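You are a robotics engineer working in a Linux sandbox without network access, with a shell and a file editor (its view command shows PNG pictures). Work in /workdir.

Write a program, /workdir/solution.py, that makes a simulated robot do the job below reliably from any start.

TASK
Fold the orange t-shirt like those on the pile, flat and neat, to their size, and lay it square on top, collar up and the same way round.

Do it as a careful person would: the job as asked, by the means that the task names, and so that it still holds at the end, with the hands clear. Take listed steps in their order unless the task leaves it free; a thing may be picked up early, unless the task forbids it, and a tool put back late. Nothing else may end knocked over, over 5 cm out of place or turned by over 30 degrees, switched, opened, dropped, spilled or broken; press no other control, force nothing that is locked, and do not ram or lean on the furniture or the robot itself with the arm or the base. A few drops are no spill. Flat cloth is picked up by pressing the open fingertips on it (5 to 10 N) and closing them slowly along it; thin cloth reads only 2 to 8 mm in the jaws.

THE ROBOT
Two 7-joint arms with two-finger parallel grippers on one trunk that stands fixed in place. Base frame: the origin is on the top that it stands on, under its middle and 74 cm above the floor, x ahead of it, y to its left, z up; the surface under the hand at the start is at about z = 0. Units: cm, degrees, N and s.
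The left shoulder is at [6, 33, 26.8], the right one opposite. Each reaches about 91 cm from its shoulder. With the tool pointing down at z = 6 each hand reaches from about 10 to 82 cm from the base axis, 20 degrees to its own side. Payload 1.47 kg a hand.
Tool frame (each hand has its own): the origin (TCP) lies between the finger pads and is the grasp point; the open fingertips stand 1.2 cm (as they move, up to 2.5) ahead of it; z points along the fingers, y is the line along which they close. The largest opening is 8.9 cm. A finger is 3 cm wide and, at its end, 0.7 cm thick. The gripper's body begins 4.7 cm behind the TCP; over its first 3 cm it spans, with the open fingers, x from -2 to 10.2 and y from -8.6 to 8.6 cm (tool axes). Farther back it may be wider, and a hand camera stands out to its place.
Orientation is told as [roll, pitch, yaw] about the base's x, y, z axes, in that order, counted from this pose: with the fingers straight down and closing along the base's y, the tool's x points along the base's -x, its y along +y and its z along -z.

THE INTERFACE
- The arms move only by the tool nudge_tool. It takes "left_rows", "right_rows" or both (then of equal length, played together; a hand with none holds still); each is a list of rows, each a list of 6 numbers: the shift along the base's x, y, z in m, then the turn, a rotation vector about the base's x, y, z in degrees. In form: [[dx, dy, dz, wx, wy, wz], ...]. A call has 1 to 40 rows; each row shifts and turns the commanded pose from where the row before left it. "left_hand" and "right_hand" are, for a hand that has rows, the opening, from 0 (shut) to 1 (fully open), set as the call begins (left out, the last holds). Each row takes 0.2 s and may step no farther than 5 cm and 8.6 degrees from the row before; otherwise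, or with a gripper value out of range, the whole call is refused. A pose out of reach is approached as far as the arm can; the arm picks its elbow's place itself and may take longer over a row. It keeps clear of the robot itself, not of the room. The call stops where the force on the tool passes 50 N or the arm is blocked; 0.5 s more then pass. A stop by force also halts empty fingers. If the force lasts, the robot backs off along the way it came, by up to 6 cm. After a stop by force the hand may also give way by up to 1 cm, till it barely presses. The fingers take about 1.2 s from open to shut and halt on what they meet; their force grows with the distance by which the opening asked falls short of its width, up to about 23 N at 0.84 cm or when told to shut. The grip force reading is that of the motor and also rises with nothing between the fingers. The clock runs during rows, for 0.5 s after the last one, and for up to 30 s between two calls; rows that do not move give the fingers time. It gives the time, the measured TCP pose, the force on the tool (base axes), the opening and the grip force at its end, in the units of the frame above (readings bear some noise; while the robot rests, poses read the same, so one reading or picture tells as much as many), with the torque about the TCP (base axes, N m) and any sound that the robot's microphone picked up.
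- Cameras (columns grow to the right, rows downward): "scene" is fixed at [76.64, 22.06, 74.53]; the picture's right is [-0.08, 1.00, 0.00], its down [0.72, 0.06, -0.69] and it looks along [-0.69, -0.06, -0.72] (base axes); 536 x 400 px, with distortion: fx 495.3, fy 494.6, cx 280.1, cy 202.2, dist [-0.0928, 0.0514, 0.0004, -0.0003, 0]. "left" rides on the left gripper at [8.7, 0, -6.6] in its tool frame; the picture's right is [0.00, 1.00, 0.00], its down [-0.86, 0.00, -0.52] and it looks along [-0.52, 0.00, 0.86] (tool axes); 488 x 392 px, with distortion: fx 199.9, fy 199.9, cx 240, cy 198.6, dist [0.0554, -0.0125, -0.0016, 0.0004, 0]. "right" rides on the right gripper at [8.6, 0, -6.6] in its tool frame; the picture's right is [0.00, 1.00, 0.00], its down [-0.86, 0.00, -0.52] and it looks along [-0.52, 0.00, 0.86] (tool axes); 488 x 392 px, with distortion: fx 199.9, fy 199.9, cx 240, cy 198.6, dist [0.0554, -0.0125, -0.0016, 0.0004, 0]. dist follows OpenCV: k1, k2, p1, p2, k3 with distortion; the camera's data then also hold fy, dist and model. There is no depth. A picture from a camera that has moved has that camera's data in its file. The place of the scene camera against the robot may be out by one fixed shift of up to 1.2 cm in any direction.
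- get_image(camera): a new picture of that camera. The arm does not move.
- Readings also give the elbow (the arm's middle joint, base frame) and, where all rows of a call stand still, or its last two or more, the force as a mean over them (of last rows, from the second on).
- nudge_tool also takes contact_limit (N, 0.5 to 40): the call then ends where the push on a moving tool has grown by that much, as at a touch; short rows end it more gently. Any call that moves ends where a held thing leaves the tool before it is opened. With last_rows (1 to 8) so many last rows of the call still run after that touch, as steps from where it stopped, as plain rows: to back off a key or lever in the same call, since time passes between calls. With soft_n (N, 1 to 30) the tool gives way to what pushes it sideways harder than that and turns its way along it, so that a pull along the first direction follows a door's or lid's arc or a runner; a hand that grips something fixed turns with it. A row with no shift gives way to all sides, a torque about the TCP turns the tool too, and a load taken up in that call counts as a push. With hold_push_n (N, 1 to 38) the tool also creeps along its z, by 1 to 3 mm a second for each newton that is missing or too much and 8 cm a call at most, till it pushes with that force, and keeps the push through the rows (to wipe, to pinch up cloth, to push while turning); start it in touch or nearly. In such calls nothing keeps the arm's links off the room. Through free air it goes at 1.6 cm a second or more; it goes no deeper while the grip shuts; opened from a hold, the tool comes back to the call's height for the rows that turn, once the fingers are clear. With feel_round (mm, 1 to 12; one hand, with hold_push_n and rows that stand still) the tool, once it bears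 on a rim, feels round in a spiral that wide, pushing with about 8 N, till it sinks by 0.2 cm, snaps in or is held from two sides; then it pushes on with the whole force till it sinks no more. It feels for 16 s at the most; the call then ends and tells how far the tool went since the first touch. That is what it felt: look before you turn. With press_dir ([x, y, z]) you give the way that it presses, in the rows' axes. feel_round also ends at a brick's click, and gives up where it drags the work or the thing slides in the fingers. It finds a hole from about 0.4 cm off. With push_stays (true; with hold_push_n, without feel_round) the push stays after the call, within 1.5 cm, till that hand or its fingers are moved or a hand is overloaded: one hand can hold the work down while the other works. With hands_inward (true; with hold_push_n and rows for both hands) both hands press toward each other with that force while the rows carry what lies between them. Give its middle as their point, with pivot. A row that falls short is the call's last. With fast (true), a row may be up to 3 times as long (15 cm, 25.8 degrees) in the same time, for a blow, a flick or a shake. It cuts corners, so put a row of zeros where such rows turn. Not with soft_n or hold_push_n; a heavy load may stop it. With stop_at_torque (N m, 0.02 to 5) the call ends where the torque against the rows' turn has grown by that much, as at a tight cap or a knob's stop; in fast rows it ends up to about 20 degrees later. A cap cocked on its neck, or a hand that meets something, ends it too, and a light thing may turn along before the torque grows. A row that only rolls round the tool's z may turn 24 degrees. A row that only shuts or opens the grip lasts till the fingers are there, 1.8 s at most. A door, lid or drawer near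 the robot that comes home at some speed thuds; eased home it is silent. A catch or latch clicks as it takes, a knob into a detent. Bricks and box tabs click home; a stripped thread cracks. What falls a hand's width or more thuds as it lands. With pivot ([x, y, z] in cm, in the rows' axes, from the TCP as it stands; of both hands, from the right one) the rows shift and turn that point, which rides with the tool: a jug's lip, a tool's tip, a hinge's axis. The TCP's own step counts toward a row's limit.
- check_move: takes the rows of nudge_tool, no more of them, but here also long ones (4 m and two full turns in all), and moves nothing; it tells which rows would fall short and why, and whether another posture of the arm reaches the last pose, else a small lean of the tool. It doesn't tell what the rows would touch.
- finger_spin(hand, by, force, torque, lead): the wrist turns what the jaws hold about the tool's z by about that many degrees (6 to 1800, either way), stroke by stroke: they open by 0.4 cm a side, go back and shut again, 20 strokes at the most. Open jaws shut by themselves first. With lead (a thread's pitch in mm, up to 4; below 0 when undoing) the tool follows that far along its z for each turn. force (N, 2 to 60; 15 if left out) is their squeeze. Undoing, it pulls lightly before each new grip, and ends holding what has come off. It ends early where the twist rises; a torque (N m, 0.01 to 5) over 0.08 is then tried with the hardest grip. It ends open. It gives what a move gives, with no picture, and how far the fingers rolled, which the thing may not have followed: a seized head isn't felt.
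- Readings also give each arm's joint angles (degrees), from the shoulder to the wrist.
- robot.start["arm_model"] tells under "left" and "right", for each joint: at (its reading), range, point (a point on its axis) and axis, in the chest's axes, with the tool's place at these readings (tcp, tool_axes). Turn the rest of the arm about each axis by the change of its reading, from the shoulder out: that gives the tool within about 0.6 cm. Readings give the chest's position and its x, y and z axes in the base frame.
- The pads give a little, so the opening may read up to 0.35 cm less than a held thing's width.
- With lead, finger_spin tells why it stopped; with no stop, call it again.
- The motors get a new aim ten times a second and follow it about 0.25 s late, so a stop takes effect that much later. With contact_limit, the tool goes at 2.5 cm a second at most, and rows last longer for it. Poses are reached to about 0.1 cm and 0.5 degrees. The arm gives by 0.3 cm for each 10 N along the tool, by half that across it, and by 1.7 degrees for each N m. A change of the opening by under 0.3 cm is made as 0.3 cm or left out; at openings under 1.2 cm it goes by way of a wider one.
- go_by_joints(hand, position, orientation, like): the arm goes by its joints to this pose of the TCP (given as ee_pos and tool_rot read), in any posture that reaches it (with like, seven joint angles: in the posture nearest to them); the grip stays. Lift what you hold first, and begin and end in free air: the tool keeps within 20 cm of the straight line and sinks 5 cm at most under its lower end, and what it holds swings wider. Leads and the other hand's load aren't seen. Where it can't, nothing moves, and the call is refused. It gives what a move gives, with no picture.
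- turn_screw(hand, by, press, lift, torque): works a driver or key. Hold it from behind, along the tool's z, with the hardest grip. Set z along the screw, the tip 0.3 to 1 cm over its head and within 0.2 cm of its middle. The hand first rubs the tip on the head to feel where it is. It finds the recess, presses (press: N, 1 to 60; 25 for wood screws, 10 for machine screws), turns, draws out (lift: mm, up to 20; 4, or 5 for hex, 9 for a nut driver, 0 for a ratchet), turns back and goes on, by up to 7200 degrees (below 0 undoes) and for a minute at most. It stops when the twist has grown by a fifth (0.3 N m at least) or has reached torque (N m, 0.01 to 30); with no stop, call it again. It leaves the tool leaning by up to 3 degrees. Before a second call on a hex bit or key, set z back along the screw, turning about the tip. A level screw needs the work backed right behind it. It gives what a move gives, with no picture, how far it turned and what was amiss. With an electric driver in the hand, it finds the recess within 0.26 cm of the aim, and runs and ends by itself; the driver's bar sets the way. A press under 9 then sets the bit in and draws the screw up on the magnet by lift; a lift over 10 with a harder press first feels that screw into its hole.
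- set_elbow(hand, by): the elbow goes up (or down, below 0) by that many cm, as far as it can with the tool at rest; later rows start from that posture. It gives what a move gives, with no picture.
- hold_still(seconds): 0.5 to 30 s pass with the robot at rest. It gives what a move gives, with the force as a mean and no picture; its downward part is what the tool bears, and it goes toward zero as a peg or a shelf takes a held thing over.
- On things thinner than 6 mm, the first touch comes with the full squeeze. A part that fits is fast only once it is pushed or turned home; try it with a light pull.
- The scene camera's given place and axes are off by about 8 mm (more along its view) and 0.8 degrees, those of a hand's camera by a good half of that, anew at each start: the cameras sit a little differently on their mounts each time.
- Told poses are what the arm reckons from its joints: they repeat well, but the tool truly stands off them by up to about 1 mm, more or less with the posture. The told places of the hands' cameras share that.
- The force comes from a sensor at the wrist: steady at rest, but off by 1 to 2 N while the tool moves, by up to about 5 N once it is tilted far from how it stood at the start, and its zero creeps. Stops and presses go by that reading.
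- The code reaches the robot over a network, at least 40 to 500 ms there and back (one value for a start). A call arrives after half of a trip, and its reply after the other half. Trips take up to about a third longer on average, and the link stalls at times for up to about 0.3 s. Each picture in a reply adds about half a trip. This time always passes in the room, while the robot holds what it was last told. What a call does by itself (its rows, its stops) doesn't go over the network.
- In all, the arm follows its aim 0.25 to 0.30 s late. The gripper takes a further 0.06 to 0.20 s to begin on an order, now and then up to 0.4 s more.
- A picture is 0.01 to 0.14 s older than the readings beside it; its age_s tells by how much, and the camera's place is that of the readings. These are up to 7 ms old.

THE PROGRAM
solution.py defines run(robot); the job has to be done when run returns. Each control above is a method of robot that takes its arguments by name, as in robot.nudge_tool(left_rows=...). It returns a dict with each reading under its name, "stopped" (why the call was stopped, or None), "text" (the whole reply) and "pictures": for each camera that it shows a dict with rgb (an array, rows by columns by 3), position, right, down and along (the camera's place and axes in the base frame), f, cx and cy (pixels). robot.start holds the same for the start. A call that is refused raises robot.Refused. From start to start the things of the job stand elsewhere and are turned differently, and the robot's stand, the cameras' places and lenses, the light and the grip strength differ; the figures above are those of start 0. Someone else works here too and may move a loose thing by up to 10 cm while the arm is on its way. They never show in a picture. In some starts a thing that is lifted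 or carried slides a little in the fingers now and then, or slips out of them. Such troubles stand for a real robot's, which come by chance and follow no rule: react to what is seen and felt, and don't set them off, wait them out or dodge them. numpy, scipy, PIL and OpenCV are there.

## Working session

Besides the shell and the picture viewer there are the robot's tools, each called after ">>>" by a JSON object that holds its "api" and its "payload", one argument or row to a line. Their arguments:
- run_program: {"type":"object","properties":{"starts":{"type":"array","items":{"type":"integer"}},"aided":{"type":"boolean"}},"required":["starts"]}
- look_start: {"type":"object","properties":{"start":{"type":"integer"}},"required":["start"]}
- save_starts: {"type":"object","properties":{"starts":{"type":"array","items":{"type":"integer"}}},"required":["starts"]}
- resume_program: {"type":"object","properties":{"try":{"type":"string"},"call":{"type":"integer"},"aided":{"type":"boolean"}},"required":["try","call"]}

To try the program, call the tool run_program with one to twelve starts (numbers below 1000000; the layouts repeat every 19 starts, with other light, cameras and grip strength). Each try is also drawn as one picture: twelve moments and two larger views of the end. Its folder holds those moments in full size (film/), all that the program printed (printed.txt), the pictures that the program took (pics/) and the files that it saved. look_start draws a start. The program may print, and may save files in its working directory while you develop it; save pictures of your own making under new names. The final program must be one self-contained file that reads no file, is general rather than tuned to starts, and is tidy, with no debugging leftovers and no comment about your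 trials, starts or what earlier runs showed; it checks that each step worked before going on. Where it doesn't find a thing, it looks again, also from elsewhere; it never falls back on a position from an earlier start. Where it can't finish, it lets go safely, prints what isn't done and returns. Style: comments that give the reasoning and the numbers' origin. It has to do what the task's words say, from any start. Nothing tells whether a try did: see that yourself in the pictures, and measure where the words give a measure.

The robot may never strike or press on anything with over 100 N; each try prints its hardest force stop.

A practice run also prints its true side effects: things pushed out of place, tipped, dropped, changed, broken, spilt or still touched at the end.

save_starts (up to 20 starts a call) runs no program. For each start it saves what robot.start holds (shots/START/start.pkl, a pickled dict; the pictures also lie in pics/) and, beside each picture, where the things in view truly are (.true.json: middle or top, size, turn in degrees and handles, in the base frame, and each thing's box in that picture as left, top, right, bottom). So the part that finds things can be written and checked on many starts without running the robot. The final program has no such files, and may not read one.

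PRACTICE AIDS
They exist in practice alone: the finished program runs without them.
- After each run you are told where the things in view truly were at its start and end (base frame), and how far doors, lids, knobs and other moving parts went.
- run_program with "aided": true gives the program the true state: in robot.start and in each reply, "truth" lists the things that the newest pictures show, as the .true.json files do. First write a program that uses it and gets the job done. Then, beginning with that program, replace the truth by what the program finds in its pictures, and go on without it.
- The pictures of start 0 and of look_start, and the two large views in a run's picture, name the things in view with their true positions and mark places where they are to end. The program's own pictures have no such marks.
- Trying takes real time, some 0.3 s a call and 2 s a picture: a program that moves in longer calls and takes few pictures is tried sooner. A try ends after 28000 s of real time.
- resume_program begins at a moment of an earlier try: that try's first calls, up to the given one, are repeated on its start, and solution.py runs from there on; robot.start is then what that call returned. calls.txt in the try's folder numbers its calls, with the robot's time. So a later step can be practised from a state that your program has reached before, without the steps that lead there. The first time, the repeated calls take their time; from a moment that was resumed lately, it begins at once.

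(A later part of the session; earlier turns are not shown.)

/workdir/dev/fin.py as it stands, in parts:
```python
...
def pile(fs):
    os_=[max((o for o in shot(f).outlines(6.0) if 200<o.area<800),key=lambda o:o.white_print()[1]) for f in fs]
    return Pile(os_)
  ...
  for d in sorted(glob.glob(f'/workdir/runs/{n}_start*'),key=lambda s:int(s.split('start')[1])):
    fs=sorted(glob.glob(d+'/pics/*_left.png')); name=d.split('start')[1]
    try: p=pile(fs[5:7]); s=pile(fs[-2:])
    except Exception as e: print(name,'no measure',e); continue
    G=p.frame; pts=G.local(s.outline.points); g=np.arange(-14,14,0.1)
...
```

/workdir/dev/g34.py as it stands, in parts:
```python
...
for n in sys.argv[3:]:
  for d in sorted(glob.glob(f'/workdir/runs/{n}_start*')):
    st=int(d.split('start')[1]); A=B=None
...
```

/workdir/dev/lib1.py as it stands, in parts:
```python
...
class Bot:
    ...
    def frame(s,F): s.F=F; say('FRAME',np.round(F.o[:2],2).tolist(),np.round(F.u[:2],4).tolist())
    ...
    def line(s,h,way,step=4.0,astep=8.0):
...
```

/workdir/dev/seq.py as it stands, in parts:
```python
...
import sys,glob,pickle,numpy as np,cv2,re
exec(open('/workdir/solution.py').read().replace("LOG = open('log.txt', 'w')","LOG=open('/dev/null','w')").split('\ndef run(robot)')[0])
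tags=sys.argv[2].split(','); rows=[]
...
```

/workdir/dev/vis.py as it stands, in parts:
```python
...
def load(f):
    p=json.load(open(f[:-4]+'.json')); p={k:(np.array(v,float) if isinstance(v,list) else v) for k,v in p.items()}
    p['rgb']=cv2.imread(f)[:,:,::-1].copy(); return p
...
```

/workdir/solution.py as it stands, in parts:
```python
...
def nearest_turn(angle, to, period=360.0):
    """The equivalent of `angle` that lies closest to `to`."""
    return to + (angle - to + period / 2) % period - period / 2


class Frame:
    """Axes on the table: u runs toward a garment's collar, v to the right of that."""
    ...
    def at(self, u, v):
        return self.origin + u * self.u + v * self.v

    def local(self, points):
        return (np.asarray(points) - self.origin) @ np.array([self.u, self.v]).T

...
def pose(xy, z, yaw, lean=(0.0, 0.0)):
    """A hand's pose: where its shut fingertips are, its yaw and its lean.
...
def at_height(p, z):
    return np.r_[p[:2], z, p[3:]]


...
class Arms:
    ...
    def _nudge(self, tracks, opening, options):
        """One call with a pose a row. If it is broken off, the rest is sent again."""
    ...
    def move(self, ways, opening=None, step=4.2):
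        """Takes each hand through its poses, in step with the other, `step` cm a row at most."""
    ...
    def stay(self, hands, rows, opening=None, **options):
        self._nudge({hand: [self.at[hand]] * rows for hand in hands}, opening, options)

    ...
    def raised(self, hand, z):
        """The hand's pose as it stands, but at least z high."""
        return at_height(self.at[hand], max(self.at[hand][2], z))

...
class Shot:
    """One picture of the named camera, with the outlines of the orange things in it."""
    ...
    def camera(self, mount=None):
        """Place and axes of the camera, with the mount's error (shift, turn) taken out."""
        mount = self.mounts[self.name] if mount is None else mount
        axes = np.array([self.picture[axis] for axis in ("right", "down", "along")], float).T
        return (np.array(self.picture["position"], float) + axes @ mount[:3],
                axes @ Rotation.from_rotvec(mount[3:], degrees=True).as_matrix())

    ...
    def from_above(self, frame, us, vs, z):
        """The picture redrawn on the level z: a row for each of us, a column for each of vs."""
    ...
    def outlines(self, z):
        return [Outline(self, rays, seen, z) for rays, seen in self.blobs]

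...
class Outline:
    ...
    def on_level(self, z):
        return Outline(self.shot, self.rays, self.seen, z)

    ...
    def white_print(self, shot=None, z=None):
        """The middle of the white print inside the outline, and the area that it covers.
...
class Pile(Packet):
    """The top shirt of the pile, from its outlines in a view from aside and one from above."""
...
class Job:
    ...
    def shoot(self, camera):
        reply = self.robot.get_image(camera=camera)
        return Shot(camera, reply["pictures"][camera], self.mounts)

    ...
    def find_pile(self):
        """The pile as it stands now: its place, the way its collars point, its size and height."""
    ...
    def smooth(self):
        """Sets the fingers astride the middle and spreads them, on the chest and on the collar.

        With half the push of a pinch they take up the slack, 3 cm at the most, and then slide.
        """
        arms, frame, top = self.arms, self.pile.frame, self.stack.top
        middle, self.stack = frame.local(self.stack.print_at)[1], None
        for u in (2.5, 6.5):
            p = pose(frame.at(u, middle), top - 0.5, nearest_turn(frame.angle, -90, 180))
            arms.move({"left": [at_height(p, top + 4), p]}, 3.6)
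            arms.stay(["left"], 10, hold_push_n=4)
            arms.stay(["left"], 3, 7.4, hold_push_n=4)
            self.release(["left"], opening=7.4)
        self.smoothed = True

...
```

View /workdir/tmp/c.png

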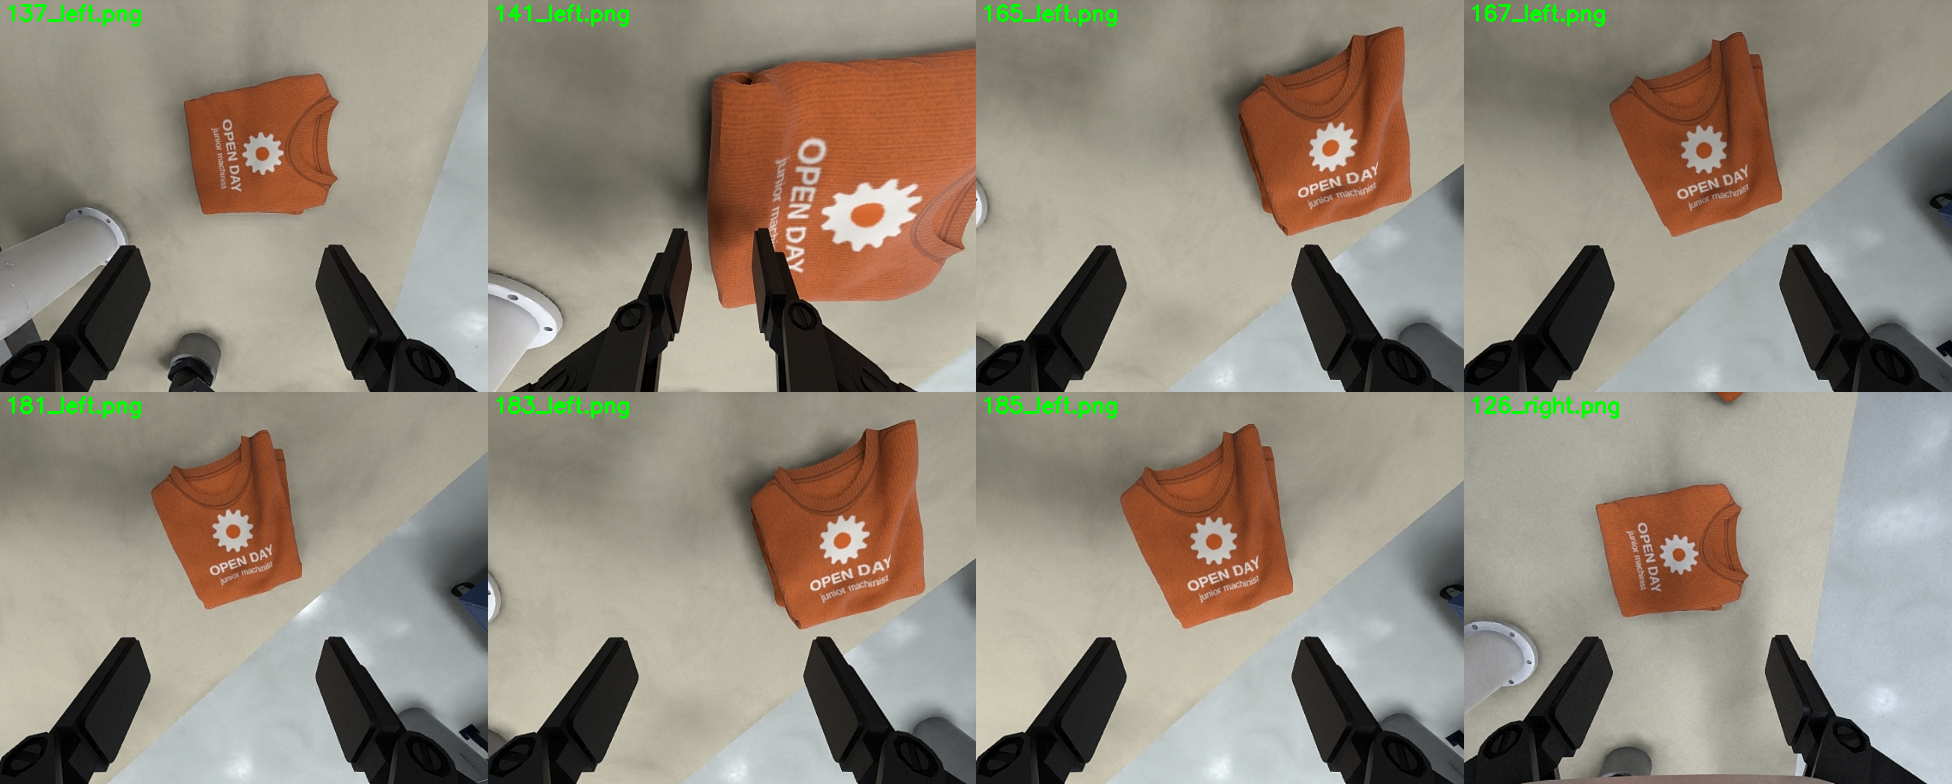

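View /workdir/runs/067_start925691/film.png

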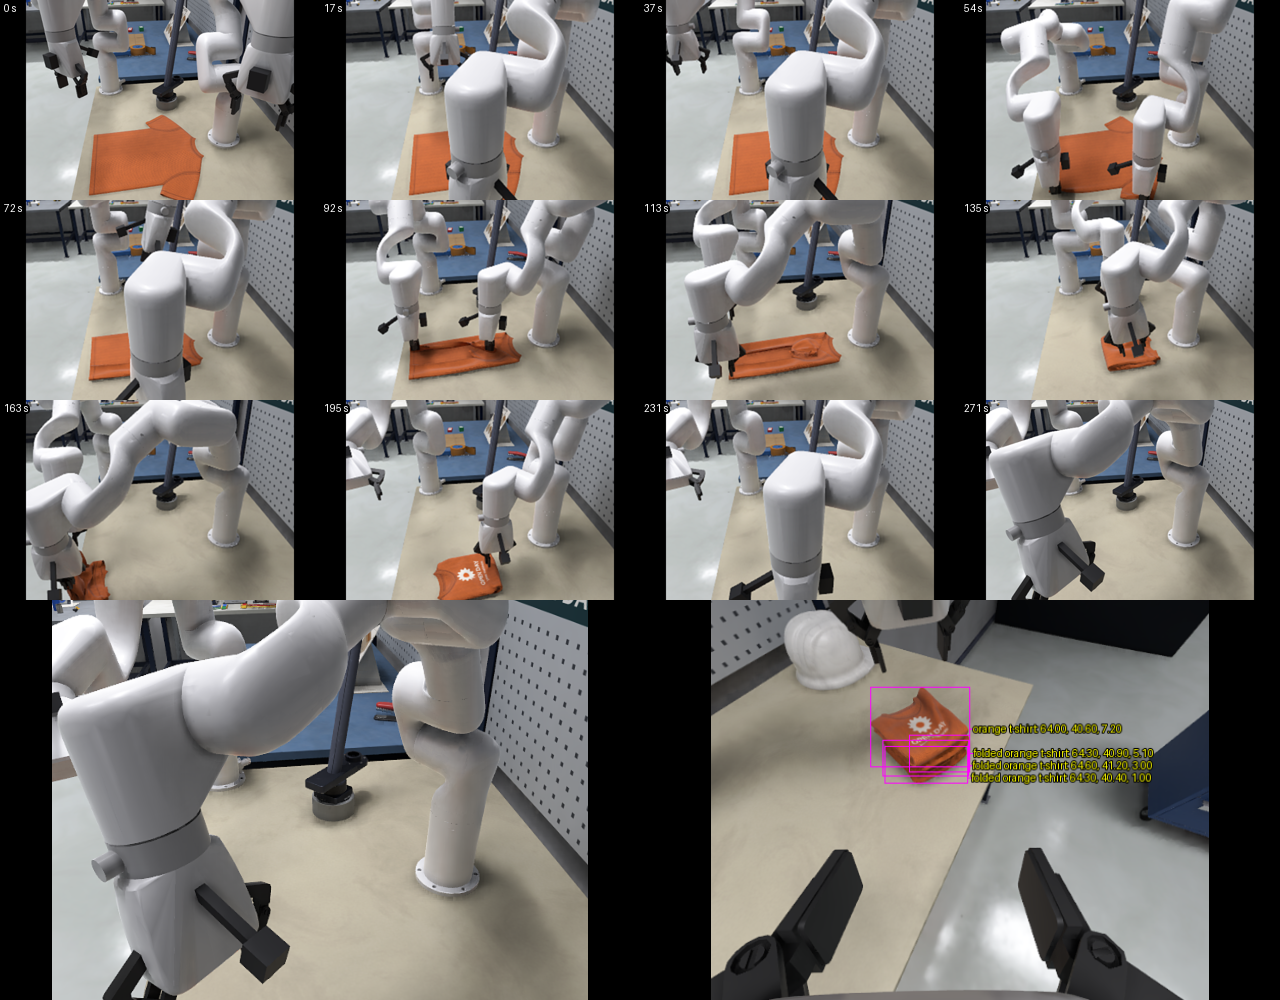

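```bash
cd /workdir && ls runs | sed 's/_start.*//' | uniq -c | tail -22 && ls dev src && cat dev/mk.sh dev/final.sh && tail -50 runs/067_start925691/calls.txt
```

```text
      1 045
     12 046
     12 047
      1 048
      1 049
      1 050
     12 051
      1 052
     12 053
     12 054
      1 055
     12 056
      3 057
      5 058
     12 059
     12 060
     12 061
     12 062
     12 063
     12 065
     12 066
     12 067
dev:
byf.py
crop.py
dur.py
e1.py
e2.py
e3.py
e4.py
e5.py
e6.py
e7.py
e8.py
e9.py
edge.py
elb.py
elbr.py
fin.py
final.sh
fseq.py
g.py
g34.py
gbj.py
h.py
kin.py
land.py
lay.py
lg.sh
lib0.py
lib1.py
mk.sh
mont.py
pin.py
pin2.py
pin3.py
pk.py
pl.py
q3.py
rel.py
res2.py
resume.py
s1.py
s2.py
s3.py
s4.py
s5.py
seq.py
steps1.py
stick.py
sum.sh
t1.py
t2.py
t3.py
t34.py
t3m.py
t4.py
tn.py
tops.py
tp.py
tr.py
tuck.py
v.sh
vis.py

src:
a_head.py
b_arms.py
c_eyes.py
d_job.py
z_dbg.py
#!/bin/bash
cd /workdir; cat src/a_head.py src/b_arms.py src/c_eyes.py src/d_job.py src/z_dbg.py "$@" > solution.py; python -m py_compile solution.py; date
#!/bin/bash
cd /workdir; cat src/a_head.py src/b_arms.py src/c_eyes.py src/d_job.py | grep -v '# DEV' | python -c "import sys; sys.stdout.write(sys.stdin.read().rstrip()+'\n')" > solution.py; python -m py_compile solution.py; awk 'length>100{print FILENAME": "FNR": "length}' solution.py; grep -n 'V\.get\|note(\|self\.tag' solution.py; wc -l solution.py; date
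105 184.7 s get_image
106 186.7 s nudge_tool
107 186.9 s get_image
108 188.8 s nudge_tool
109 188.9 s get_image
110 189.3 s get_image
111 191.8 s nudge_tool
112 192.0 s get_image
113 193.6 s nudge_tool
114 194.7 s nudge_tool
115 194.8 s get_image
116 195.8 s nudge_tool
117 198.5 s nudge_tool
118 200.4 s nudge_tool
119 201.3 s nudge_tool
120 204.0 s nudge_tool
121 206.7 s nudge_tool
122 209.4 s nudge_tool
123 209.5 s get_image
124 212.9 s nudge_tool
125 213.1 s get_image
126 216.1 s nudge_tool
127 218.6 s nudge_tool
128 220.2 s nudge_tool
129 225.2 s nudge_tool
130 226.3 s nudge_tool
131 230.6 s nudge_tool
132 231.8 s go_by_joints
133 236.1 s nudge_tool
134 236.2 s get_image
135 238.1 s nudge_tool
136 238.2 s get_image
137 240.2 s nudge_tool
138 240.4 s get_image
139 242.6 s nudge_tool
140 245.2 s nudge_tool
141 247.5 s nudge_tool
142 248.4 s nudge_tool
143 253.3 s nudge_tool
144 254.6 s nudge_tool
145 257.3 s nudge_tool
146 259.2 s nudge_tool
147 260.1 s nudge_tool
148 265.0 s nudge_tool
149 267.1 s nudge_tool
150 267.2 s get_image
151 269.1 s nudge_tool
152 269.2 s get_image
153 271.1 s nudge_tool
154 271.2 s get_image
```

```bash
cd /workdir && cat > dev/sh.py <<'E'
# sh.py out.png RUNNO... : heights of the top shirt's corners, by the two last views
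import sys,glob,json,os,numpy as np,cv2
src=open('/workdir/solution.py').read(); exec(src)
def shot(f):
    P=json.load(open(f[:-4]+'.json')); P['rgb']=cv2.cvtColor(cv2.imread(f),cv2.COLOR_BGR2RGB)
    return Shot('left',P,{'left':np.zeros(6)})
def outl(fs): return [max((o for o in shot(f).outlines(6.0) if 200<o.area<800),key=lambda o:o.white_print()[1]) for f in fs]
def corner(os_,G,top,d):
    rows,sums=[],[]
    for o in os_:
        o=o.on_level(top); p=G.local(o.points); s=p@d; q=o.points[s>s.max()-0.15].mean(0)
        place=o.shot.camera()[0]; slope=(q-place[:2])/(o.z-place[2])
        rows+=[[1,0,-slope[0]],[0,1,-slope[1]]]; sums+=list(place[:2]-slope*place[2])
    c=np.linalg.lstsq(np.array(rows),np.array(sums),rcond=None)[0]
    return np.r_[G.local(c[:2]),c[2]-top]
ims=[];R=[]
for n in sys.argv[2:]:
  for d in sorted(glob.glob(f'/workdir/runs/{n}_start*'),key=lambda s:int(s.split('start')[1])):
    fs=sorted(glob.glob(d+'/pics/*_left.png')); name=d.split('start')[1]
    try: p=Pile(outl(fs[5:7])); os_=outl(fs[-2:]); s=Pile(os_)
    except Exception as e: print(name,'no measure',e); continue
    G=Frame(s.print_at,p.frame.angle)
    c=[corner(os_,G,s.top,np.array(d_)) for d_ in ([.6,.8],[.6,-.8])]
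    print(n,name.rjust(7),'L%2d'%(int(name)%19),np.round(c[0],1),np.round(c[1],1))
    g=np.arange(-14,14,0.1)
    im=np.ascontiguousarray(np.clip(os_[0].shot.from_above(p.frame,-g,g,s.top-0.3),0,255).astype(np.uint8))
    cv2.putText(im,f'{name} {c[0][2]:.1f} {c[1][2]:.1f}',(4,14),0,0.5,(0,255,0),1); ims.append(cv2.resize(im,(230,230),interpolation=cv2.INTER_AREA))
while len(ims)%8: ims.append(ims[0]*0)
cv2.imwrite(sys.argv[1],cv2.cvtColor(np.vstack([np.hstack(ims[i:i+8]) for i in range(0,len(ims),8)]),cv2.COLOR_RGB2BGR))
E
python dev/sh.py tmp/a.png 063 065 066 067
```

```text
247 no measure max() iterable argument is empty
248 no measure max() iterable argument is empty
249 no measure max() iterable argument is empty
250 no measure max() iterable argument is empty
251 no measure max() iterable argument is empty
252 no measure max() iterable argument is empty
253 no measure max() iterable argument is empty
254 no measure max() iterable argument is empty
255 no measure max() iterable argument is empty
256 no measure max() iterable argument is empty
257 no measure max() iterable argument is empty
258 no measure max() iterable argument is empty
259 no measure max() iterable argument is empty
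278 no measure max() iterable argument is empty
297 no measure max() iterable argument is empty
316 no measure max() iterable argument is empty
335 no measure max() iterable argument is empty
354 no measure max() iterable argument is empty
373 no measure max() iterable argument is empty
392 no measure max() iterable argument is empty
411 no measure max() iterable argument is empty
430 no measure max() iterable argument is empty
449 no measure max() iterable argument is empty
468 no measure max() iterable argument is empty
066  107172 L12 [ 9.5  9.2 -0.2] [ 9.8 -8.  -0.3]
066  137534 L12 [ 9.8  9.5 -0.7] [10.  -8.2 -0.1]
066  248394 L 7 [ 9.9  8.7 -0.5] [10.2 -8.9 -2.2]
066  325626 L 4 [ 9.8  9.2 -0.4] [10.1 -9.1 -2.3]
066  337870 L12 [ 9.4  9.1 -0.8] [10.2 -7.8 -1.2]
066  385138 L 8 [ 9.5  8.6 -1.2] [ 9.5 -8.4 -0.9]
066  407487 L13 [10.4  7.7 -0.1] [ 9.4 -8.3  0.2]
066  560151 L12 [ 9.8  8.7 -1.4] [ 9.6 -8.6 -1.8]
066  573964 L12 [ 9.9  8.7 -1. ] [ 9.6 -8.5 -0.8]
066  635258 L12 [9.6 9.4 0.2] [10.2 -8.3 -0.8]
066  716848 L16 [ 9.9  8.6 -0.4] [10.  -7.6  0.4]
066  945769 L 6 [10.2  8.5 -0.2] [10.  -8.6 -1.8]
067  105531 L 5 [10.7  8.   1. ] [ 9.9 -8.9  0.3]
067  178317 L 2 [ 9.8 10.4 -1.4] [10.3 -7.8 -0.7]
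067  227235 L14 [ 9.6 10.1 -1.2] [10.6 -7.8 -0.4]
067  471476 L10 [ 9.9  8.6 -0.3] [10.6 -8.3 -1.7]
067  526296 L15 [ 9.5  8.5 -1.7] [ 9.9 -7.7 -1.1]
067  602414 L 0 [ 8.9  8.9 -1.2] [10.1 -8.2 -1.4]
067  669694 L 1 [10.3  8.2 -0.5] [ 9.7 -8.5 -1.4]
067  896723 L18 [ 9.9  8.5 -0.3] [ 9.8 -9.3 -2. ]
067  908627 L 9 [ 9.5  9.1 -0. ] [10.1 -7.8 -1. ]
067  910616 L 3 [ 9.4  9.2 -0.9] [10.4 -8.7 -1.4]
067  925691 L11 [10.9  7.5  0.9] [ 9.9 -8.7 -1.4]
067  925716 L17 [10.   8.6  0.4] [ 9.9 -8.1 -0.3]
```

View /workdir/tmp/a.png

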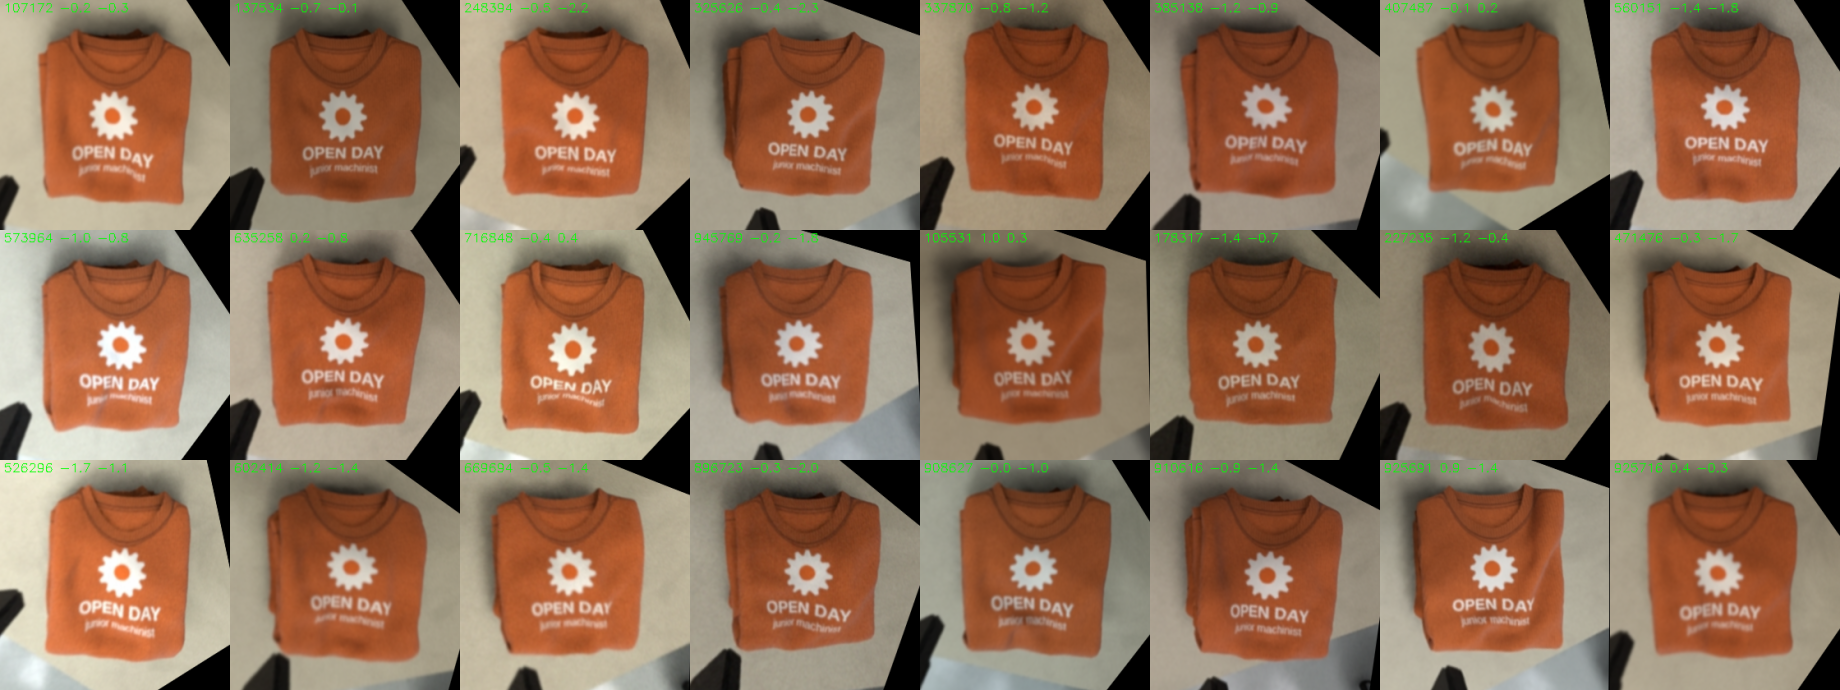

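```bash
cd /workdir && cat src/z_dbg.py; echo ------; cat dev/res2.py; echo -----; cat dev/resume.py; ls -la --time-style=full-iso runs/066_start107172/printed.txt runs/067_start925691/printed.txt runs/065_start*/printed.txt | tail -4; tail -22 runs/067_start105531/calls.txt
```

```text
LAY=np.array([[65.9,45.1,124],[66.7,46,110],[63.5,45,133],[68.2,40.9,116],[59.7,40.7,109],[61.9,43.8,107],[63.3,38.9,104],[63,44.6,155],[65.7,46.2,125],[64.7,41.3,147],[63.7,42.6,116],[64.2,40.9,108],[65,47.5,145],[59.8,35,167],[64.7,44.4,146],[62.2,41.4,167],[63.7,44.5,152],[60.5,44.2,143],[64.7,46.8,128]])
HEM=np.array([138,143,140,138,127,135,139,146,133,137,140,138,135,136,136,138,130,141,137])
VARS={}
def picked(j):
    k=int(np.argmin(np.linalg.norm(LAY-np.r_[j.pile.frame.origin,j.pile.frame.angle%360],axis=1)+abs(HEM-j.shirt.frame.angle)))
    V.update(VARS.get(k,{})); note('VAR',k,V)
def setup(j): pass
def finish(j):
    G=j.pile.frame; a=j.arms; j.F0=G
    a.move({'left':[view_pose(G.origin,36,-180)]},8.9); j.tag='end'; j.shoot('left')
    a.move({'right':[pose((60,14),13,-100,72*unit(80))]},8.9); j.tag='side'; j.shoot('right')
    a.move({'right':[pose((58,4),26,-110,60*unit(70))]},8.9)
------
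# res2.py RUNDIRS : a driver that restores the state at the picture 'wayL' and goes on from there
import sys,re,ast
T=[]
for d in sys.argv[1:]:
    t=open(d+'/log.txt').read(); t=t[:t.index('pic left wayL')]
    call=int(re.findall(r'\[(\d+)\] t=',t)[-1])
    T.append(dict(m=ast.literal_eval(re.findall(r'mounts (\[.*?\])',t)[-1]),p=ast.literal_eval('[%s,%s,%s,%s,%s]'%re.findall(r'PILE (\[.*?\]) (\S+) size (\S+) (\S+) top (\S+)',t)[-1]),h=ast.literal_eval(re.findall(r' l (\[.*?\])',t)[-1])))
    print(d,call,file=sys.stderr)
print(f'''
TAB={T}
class NS: pass
def run(robot):
    j=Job(robot); a=j.arms
    t=min(TAB,key=lambda t:np.linalg.norm(a.at['left'][:3]-t['h'][:3]))
    a.at['left'][3]=nearest_turn(a.at['left'][3],t['h'][3]); a.at['right'][3]=nearest_turn(a.at['right'][3],-110)
    j.mounts.update(left=np.array(t['m'][:6]),right=np.array(t['m'][6:]))
    j.pile=NS(); j.pile.frame=Frame(t['p'][0],t['p'][1]+90); j.pile.width,j.pile.length,j.pile.top=t['p'][2:]
    note('PILE',t['p'][0],t['p'][1],'size'); note('VAR',V)
    j.packet=NS(); j.packet.length=20.5; j.tag='wayL'
    j.climb(None)
    G=j.pile.frame
    a.move({{'left':[a.raised('left',16),view_pose(G.origin,36,-180)]}},8.9); j.tag='end'; j.shoot('left')
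''')
-----
# resume.py RUNDIR : prints a dev snippet that restores the job's state from that run's log
import sys,re,ast
t=open(sys.argv[1]+'/log.txt').read()
m=ast.literal_eval(re.search(r'mounts (\[.*?\])',t).group(1))
p=re.findall(r'PILE (\[.*?\]) (\S+) size (\S+) (\S+) top (\S+)',t)[-1]
s=re.findall(r'SHIRT \S+ (\[.*?\]) (\S+) len (\S+)',t)
print(f'''
class NS: pass
def restore(j):
    j.mounts.update(left=np.array({m[:6]}),right=np.array({m[6:]}))
    j.pile=NS(); j.pile.frame=Frame({p[0]},{p[1]}+90); j.pile.width={p[2]}; j.pile.length={p[3]}; j.pile_top={p[4]}
    j.shirt=NS(); j.shirt.frame=Frame({s[-1][0]},{s[-1][1]}); j.shirt.length={s[-1][2]}; j.F0=Frame({s[0][0]},{s[0][1]})
    for h in HANDS:
        q=j.robot.start[h+'_joint angles']; p=j.arms.at[h]
        p[3]=nearest_turn(p[3],heading(p[:2]-SHOULDER[h])-180+q[6]*(1 if h=='left' else -1))
''')
-rw-r--r-- 1 agent agent  82 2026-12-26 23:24:21.102153130 +0000 runs/065_start449/printed.txt
-rw-r--r-- 1 agent agent  82 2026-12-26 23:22:18.174147945 +0000 runs/065_start468/printed.txt
-rw-r--r-- 1 agent agent  35 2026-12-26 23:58:55.866240640 +0000 runs/066_start107172/printed.txt
-rw-r--r-- 1 agent agent  35 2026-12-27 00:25:43.626308452 +0000 runs/067_start925691/printed.txt
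133 251.2 s nudge_tool
134 251.4 s get_image
135 253.2 s nudge_tool
136 253.4 s get_image
137 256.0 s nudge_tool
138 256.1 s get_image
139 259.0 s nudge_tool
140 261.7 s nudge_tool
141 263.6 s nudge_tool
142 264.5 s nudge_tool
143 269.4 s nudge_tool
144 270.9 s nudge_tool
145 273.6 s nudge_tool
146 275.6 s nudge_tool
147 276.5 s nudge_tool
148 281.5 s nudge_tool
149 284.2 s nudge_tool
150 284.3 s get_image
151 286.9 s nudge_tool
152 287.1 s get_image
153 289.7 s nudge_tool
154 289.8 s get_image
```

```bash
cd /workdir && cat > dev/x1.py <<'E'

class NS: pass
def run(robot):
    j=Job(robot); a=j.arms
    a.at['left'][3]=nearest_turn(a.at['left'][3],-90); a.at['right'][3]=nearest_turn(a.at['right'][3],-110)
    j.pile=NS(); j.pile.frame=Frame((63,42),110)
    s=j.find_pile(); j.pile=s; G=Frame(s.print_at,s.frame.angle); top=s.top
    print('stack',s.print_at,s.frame.angle,top)
    def probe(u,v,f=3):
        p=pose(G.at(u,v),top+3.5,nearest_turn(G.angle+90,-135,180))
        a.move({'left':[at_height(p,top+6),p]},3.6)
        a.stay(['left'],16,hold_push_n=f)
        print('pat',u,v,a.at['left'][2]-top,a.reply['left_force'],a.reply['left_width'])
    probe(7,6)
    a.move({'left':[a.raised('left',top+4)]},step=1.4)
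    j.find_pile()
    probe(7,6)
    p=a.at['left'].copy(); tr=[p+np.r_[G.v*0.25*k,0,0,0,0] for k in range(1,6)]
    a._nudge({'left':tr},None,dict(hold_push_n=3))
    a.move({'left':[a.raised('left',top+4)]},step=1.4)
    j.find_pile()
E
cat final_066.py dev/x1.py > solution.py; python -m py_compile solution.py
```

```text
(no output)
```

>>> {"api": "resume_program", "payload": {
  "try": "067_start925691",
  "call": 154
}}

```text
start 925691: the program ran to its end; ended at 309 s after 25 calls; force stops 0; side effects: none; picture: runs/068_start925691/film.png
truly, at the start (base frame, cm): orange t-shirt middle [30.8, 15.2, 0.2], its own corners (two of the hem, then the upper outer ends) [[56.1, 12.8, 0.2], [36.1, -9.6, 0.3], [7.9, 4.8, 0.3], [38.6, 39.1, 0.3]], the middle of its top edge [17.4, 27.2, 0.2], 100% lying open; folded orange t-shirt middle [64.3, 40.9, 5.1], turned 18.0 degrees; folded orange t-shirt middle [64.6, 41.2, 3.0], turned 19.0 degrees
truly, at the end (base frame, cm): orange t-shirt middle [64.0, 40.6, 7.2], its own corners (two of the hem, then the upper outer ends) [[57.5, 47.5, 6.9], [66.2, 50.6, 6.7], [58.9, 41.8, 7.0], [66.7, 45.0, 7.3]], the middle of its top edge [61.2, 50.1, 6.2], 29% lying open; folded orange t-shirt middle [64.3, 40.9, 5.1], turned 18.0 degrees; folded orange t-shirt middle [64.6, 41.2, 3.0], turned 19.0 degrees; folded orange t-shirt middle [64.3, 40.4, 1.0], turned 16.0 degrees
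stack [63.71522905 39.48390792] 108.29118219744248 8.960709475753532
pat 7 6 1.539355255106969 [0.8, 0.3, 0.4] 3.52
pat 7 6 1.6993286012924855 [0.7, 0.3, 0.6] 3.6
```

```bash
cd /workdir && python - <<'E'
s=open('dev/x1.py').read()
s=s.replace("top+3.5,nearest","top+0.0,nearest").replace("a.move({'left':[at_height(p,top+6),p]},3.6)","a.move({'left':[at_height(p,top+6),at_height(p,top+3)]},3.6); j.shoot('left'); a.move({'left':[p]},step=1.0)").replace("16,hold_push_n=f","12,hold_push_n=f").replace("f=3","f=4").replace("hold_push_n=3","hold_push_n=4")
open('dev/x1.py','w').write(s)
E
cat final_066.py dev/x1.py > solution.py; python -m py_compile solution.py
```

```text
(no output)
```

>>> {"api": "resume_program", "payload": {
  "try": "067_start925691",
  "call": 154
}}

```text
start 925691: the program ran to its end; ended at 312 s after 29 calls; force stops 0; side effects: none; picture: runs/069_start925691/film.png
truly, at the start (base frame, cm): orange t-shirt middle [30.8, 15.2, 0.2], its own corners (two of the hem, then the upper outer ends) [[56.1, 12.8, 0.2], [36.1, -9.6, 0.3], [7.9, 4.8, 0.3], [38.6, 39.1, 0.3]], the middle of its top edge [17.4, 27.2, 0.2], 100% lying open; folded orange t-shirt middle [64.3, 40.9, 5.1], turned 18.0 degrees; folded orange t-shirt middle [64.6, 41.2, 3.0], turned 19.0 degrees
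truly, at the end (base frame, cm): orange t-shirt middle [64.1, 40.7, 7.2], its own corners (two of the hem, then the upper outer ends) [[57.6, 47.6, 6.9], [66.4, 50.6, 6.7], [58.9, 41.9, 6.9], [66.9, 45.1, 7.3]], the middle of its top edge [61.4, 50.2, 6.2], 29% lying open; folded orange t-shirt middle [64.3, 40.9, 5.1], turned 18.0 degrees; folded orange t-shirt middle [64.6, 41.2, 3.0], turned 19.0 degrees; folded orange t-shirt middle [64.3, 40.4, 1.0], turned 16.0 degrees
stack [63.69432708 39.51511688] 108.28748116170539 9.03246537124842
pat 7 6 -1.7424463326993145 [0.7, 0.7, 1.9] 3.65
pat 7 6 -1.7024463326993136 [0.6, 0.6, 1.7] 3.6
```

```bash
cd /workdir && cat > dev/all.py <<'E'
import sys,glob,cv2,numpy as np
fs=sorted(glob.glob(sys.argv[2]+'/pics/*_left.png'))[-int(sys.argv[3]):]
ims=[]
for p in fs:
    im=cv2.imread(p); cv2.putText(im,p.split('/')[-1],(5,20),0,0.7,(0,255,0),2); ims.append(im)
while len(ims)%4: ims.append(ims[0]*0)
cv2.imwrite(sys.argv[1],np.vstack([np.hstack(ims[i:i+4]) for i in range(0,len(ims),4)]))
E
python dev/all.py tmp/c.png runs/069_start925691 11
```

```text
(no output)
```

View /workdir/tmp/c.png

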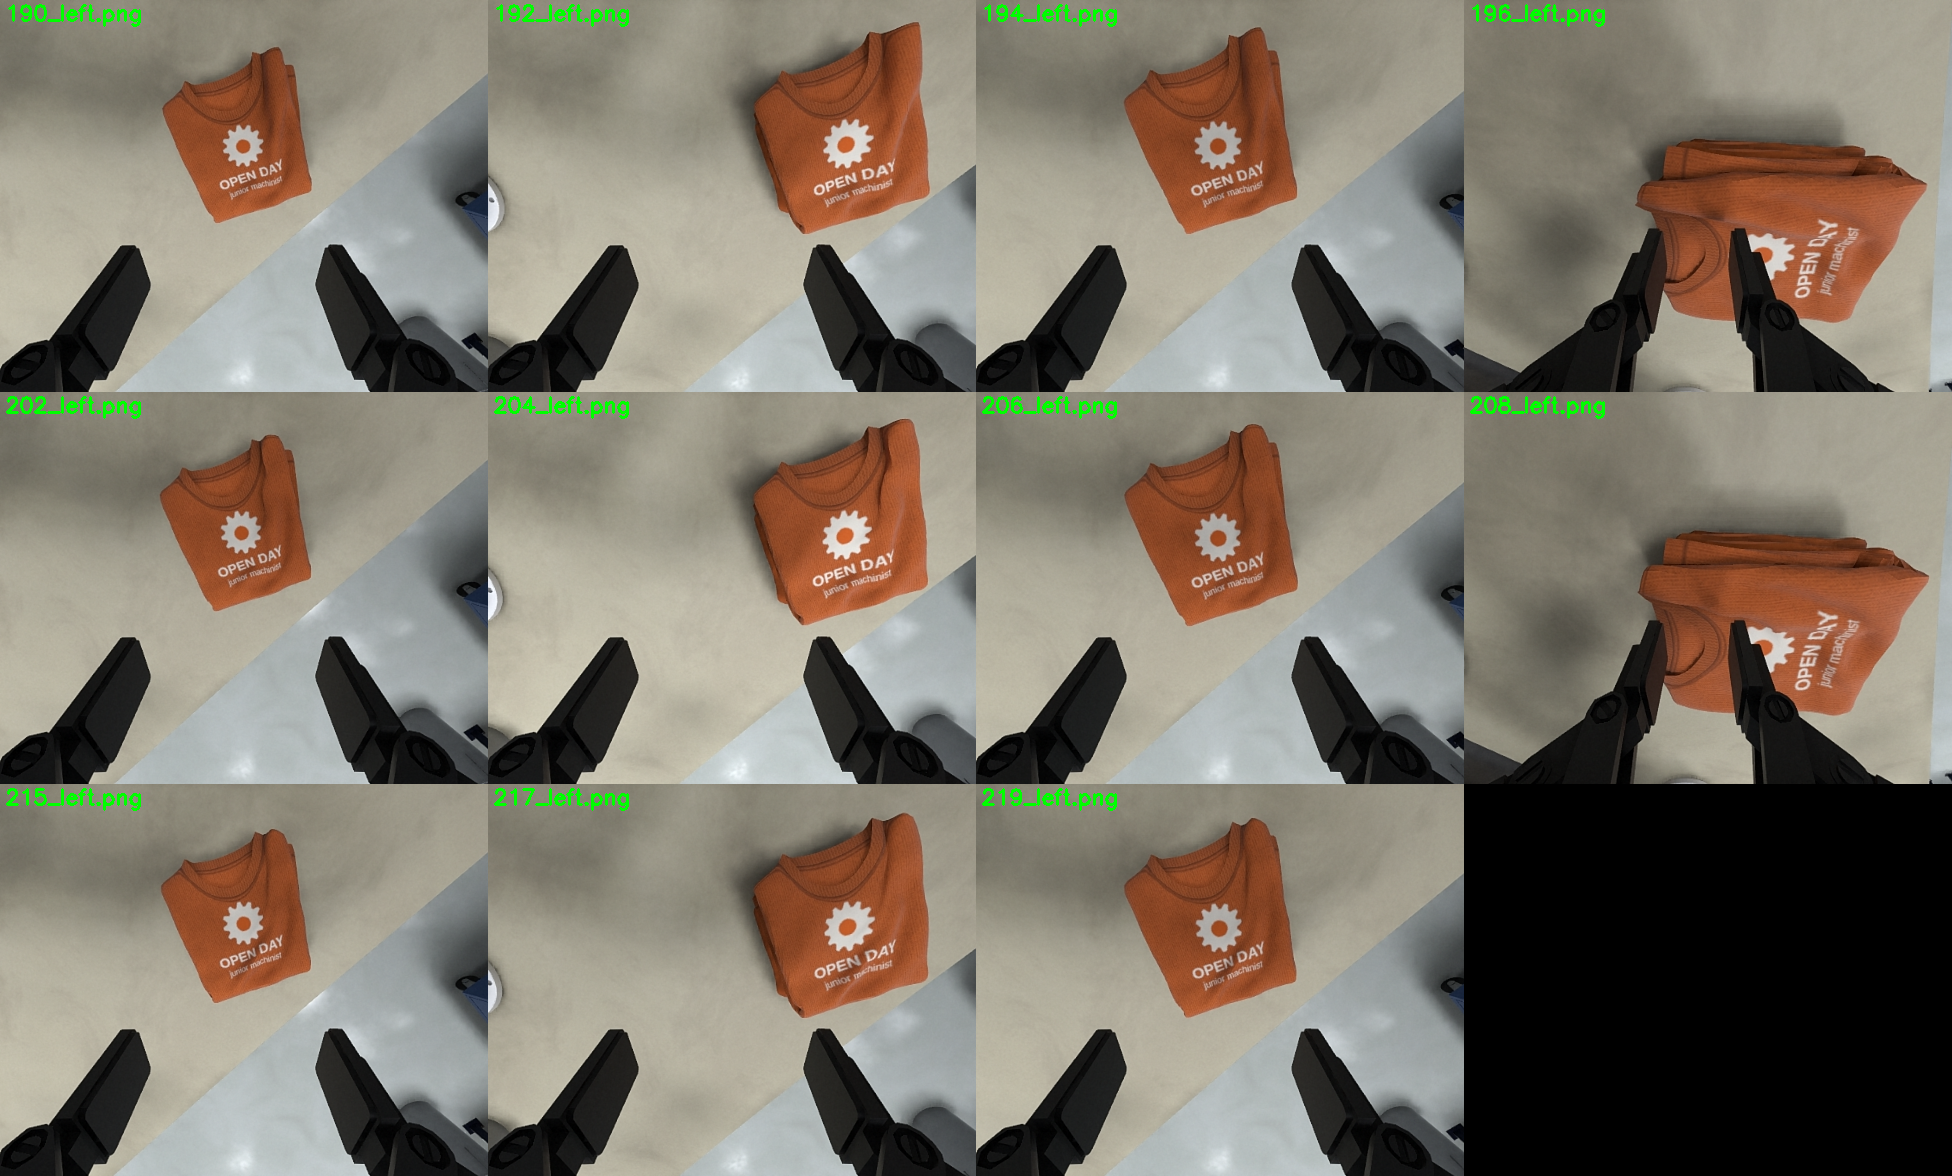

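```bash
cd /workdir && cp final_066.py solution.py && python - <<'E'
import cv2,glob,numpy as np
rows=[]
for n in ['925691','105531','669694']:
    d='runs/067_start'+n
    L=sorted(glob.glob(d+'/pics/*_left.png')); R=sorted(glob.glob(d+'/pics/*_right.png'))
    ims=[]
    for p in [R[-7],L[-9],L[-7],R[-1]]:
        im=cv2.imread(p); cv2.putText(im,n+' '+p.split('/')[-1],(5,20),0,0.7,(0,255,0),2); ims.append(im)
    rows.append(np.hstack(ims))
cv2.imwrite('tmp/c.png',np.vstack(rows))
E
```

```text
(no output)
```

View /workdir/tmp/c.png

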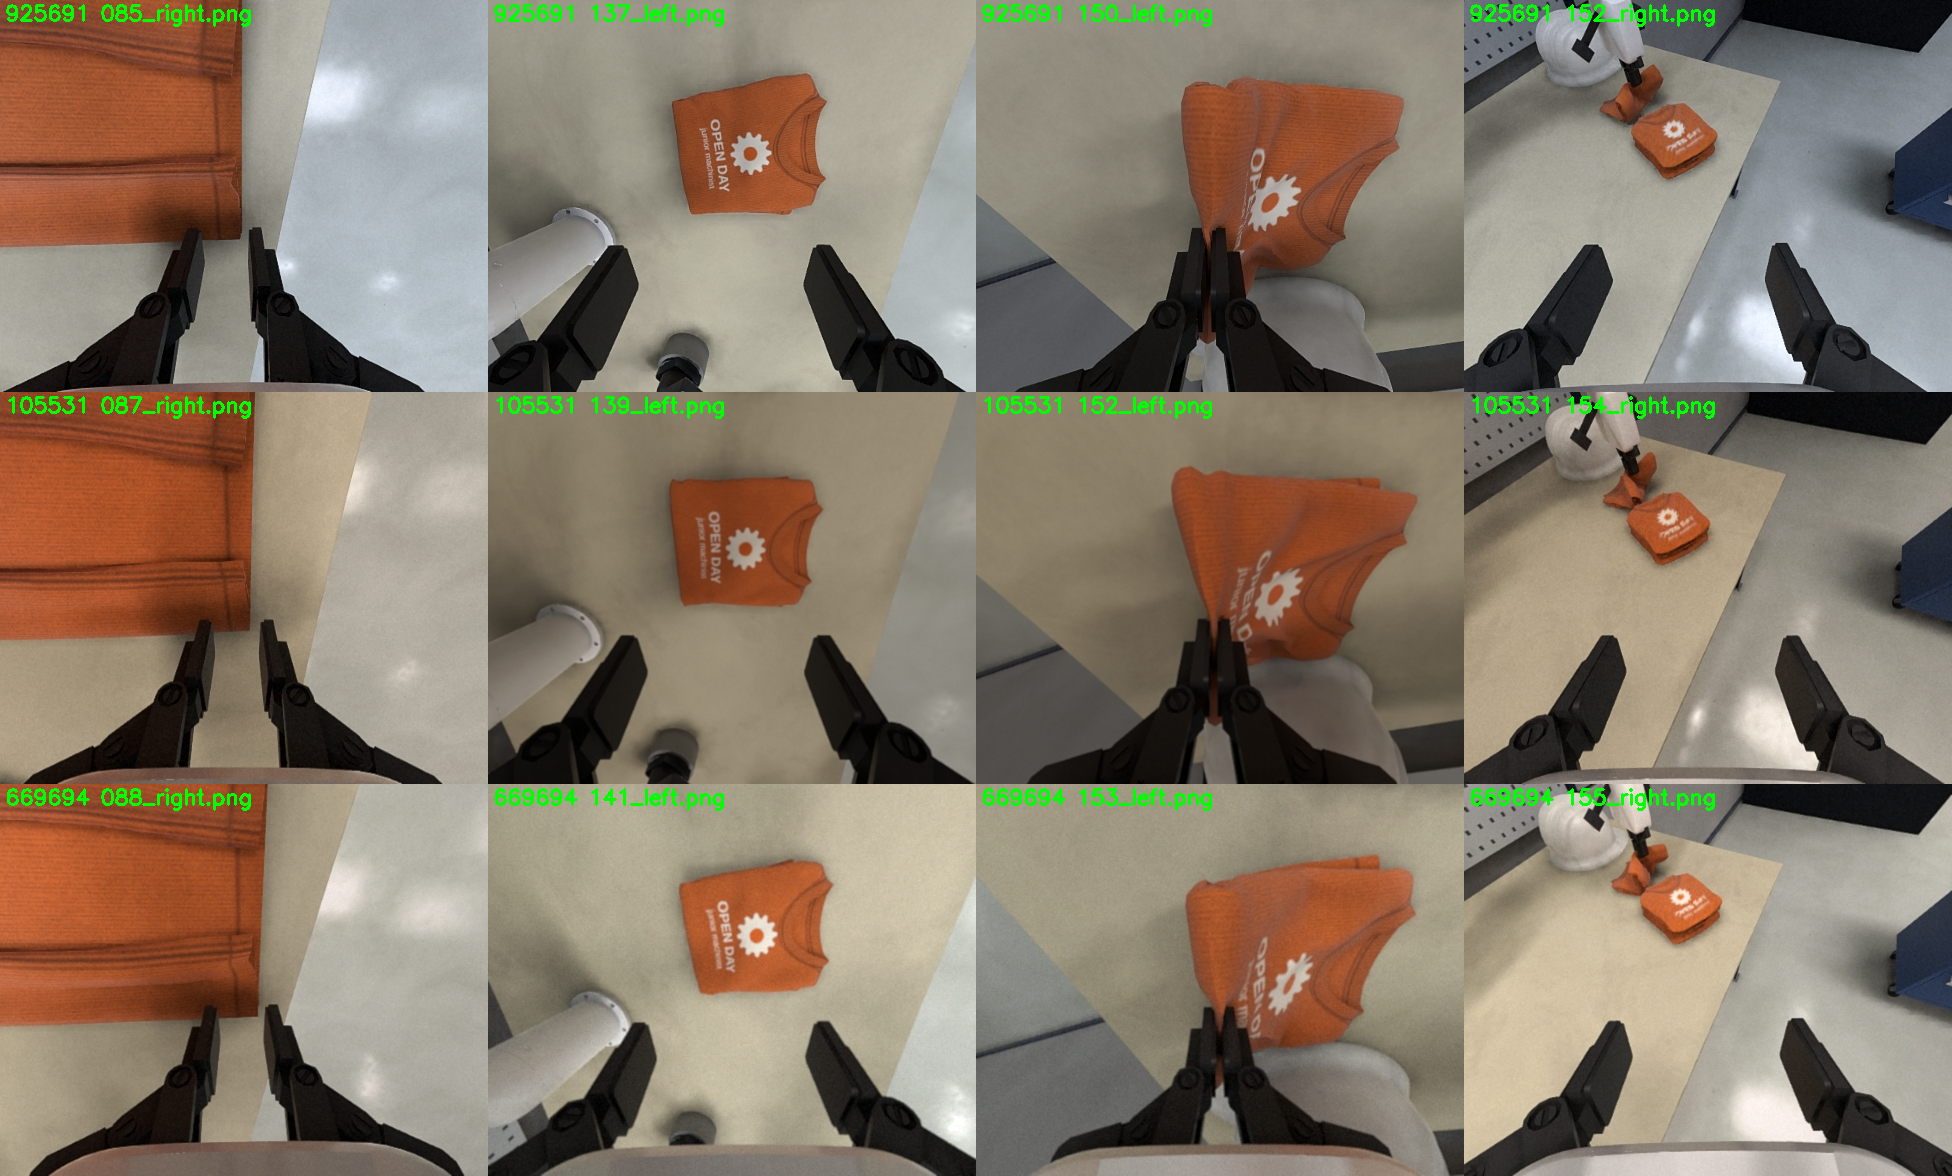

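```bash
cd /workdir && cat > dev/hat.py <<'E'
import sys,glob,json,os,numpy as np,cv2
src=open('/workdir/final_066.py').read(); exec(src)
def shot(f):
    P=json.load(open(f[:-4]+'.json')); P['rgb']=cv2.cvtColor(cv2.imread(f),cv2.COLOR_BGR2RGB)
    return Shot('left',P,{'left':np.zeros(6)})
def outl(fs): return [max((o for o in shot(f).outlines(6.0) if 200<o.area<800),key=lambda o:o.white_print()[1]) for f in fs]
ims=[]
for d in sys.argv[2:]:
    L=sorted(glob.glob(d+'/pics/*_left.png')); R=sorted(glob.glob(d+'/pics/*_right.png')); name=d.split('start')[1]
    p=Pile(outl(L[5:7])); G=p.frame
    for f in (L[4],L[-7],R[-1]):
        us=np.arange(55,-10,-0.2); vs=np.arange(-32,32,0.2)
        im=np.ascontiguousarray(np.clip(shot(f).from_above(G,us,vs,0.5),0,255).astype(np.uint8))
        for u in range(-10,56,10): cv2.line(im,(0,int((55-u)*5)),(320,int((55-u)*5)),(0,255,255),1); cv2.putText(im,str(u),(0,int((55-u)*5)),0,0.4,(0,0,255),1)
        for v in range(-30,31,10): cv2.line(im,(int((v+32)*5),0),(int((v+32)*5),325),(0,255,255),1)
        cv2.putText(im,f'{name} L{int(name)%19} {G.angle:.0f}',(30,14),0,0.5,(0,255,0),1); ims.append(im)
while len(ims)%6: ims.append(ims[0]*0)
cv2.imwrite(sys.argv[1],cv2.cvtColor(np.vstack([np.hstack(ims[i:i+6]) for i in range(0,len(ims),6)]),cv2.COLOR_RGB2BGR))
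E
python dev/hat.py tmp/a.png runs/067_start{925691,105531,669694,910616,602414,896723} runs/066_start{325626,385138}
```

```text
(no output)
```

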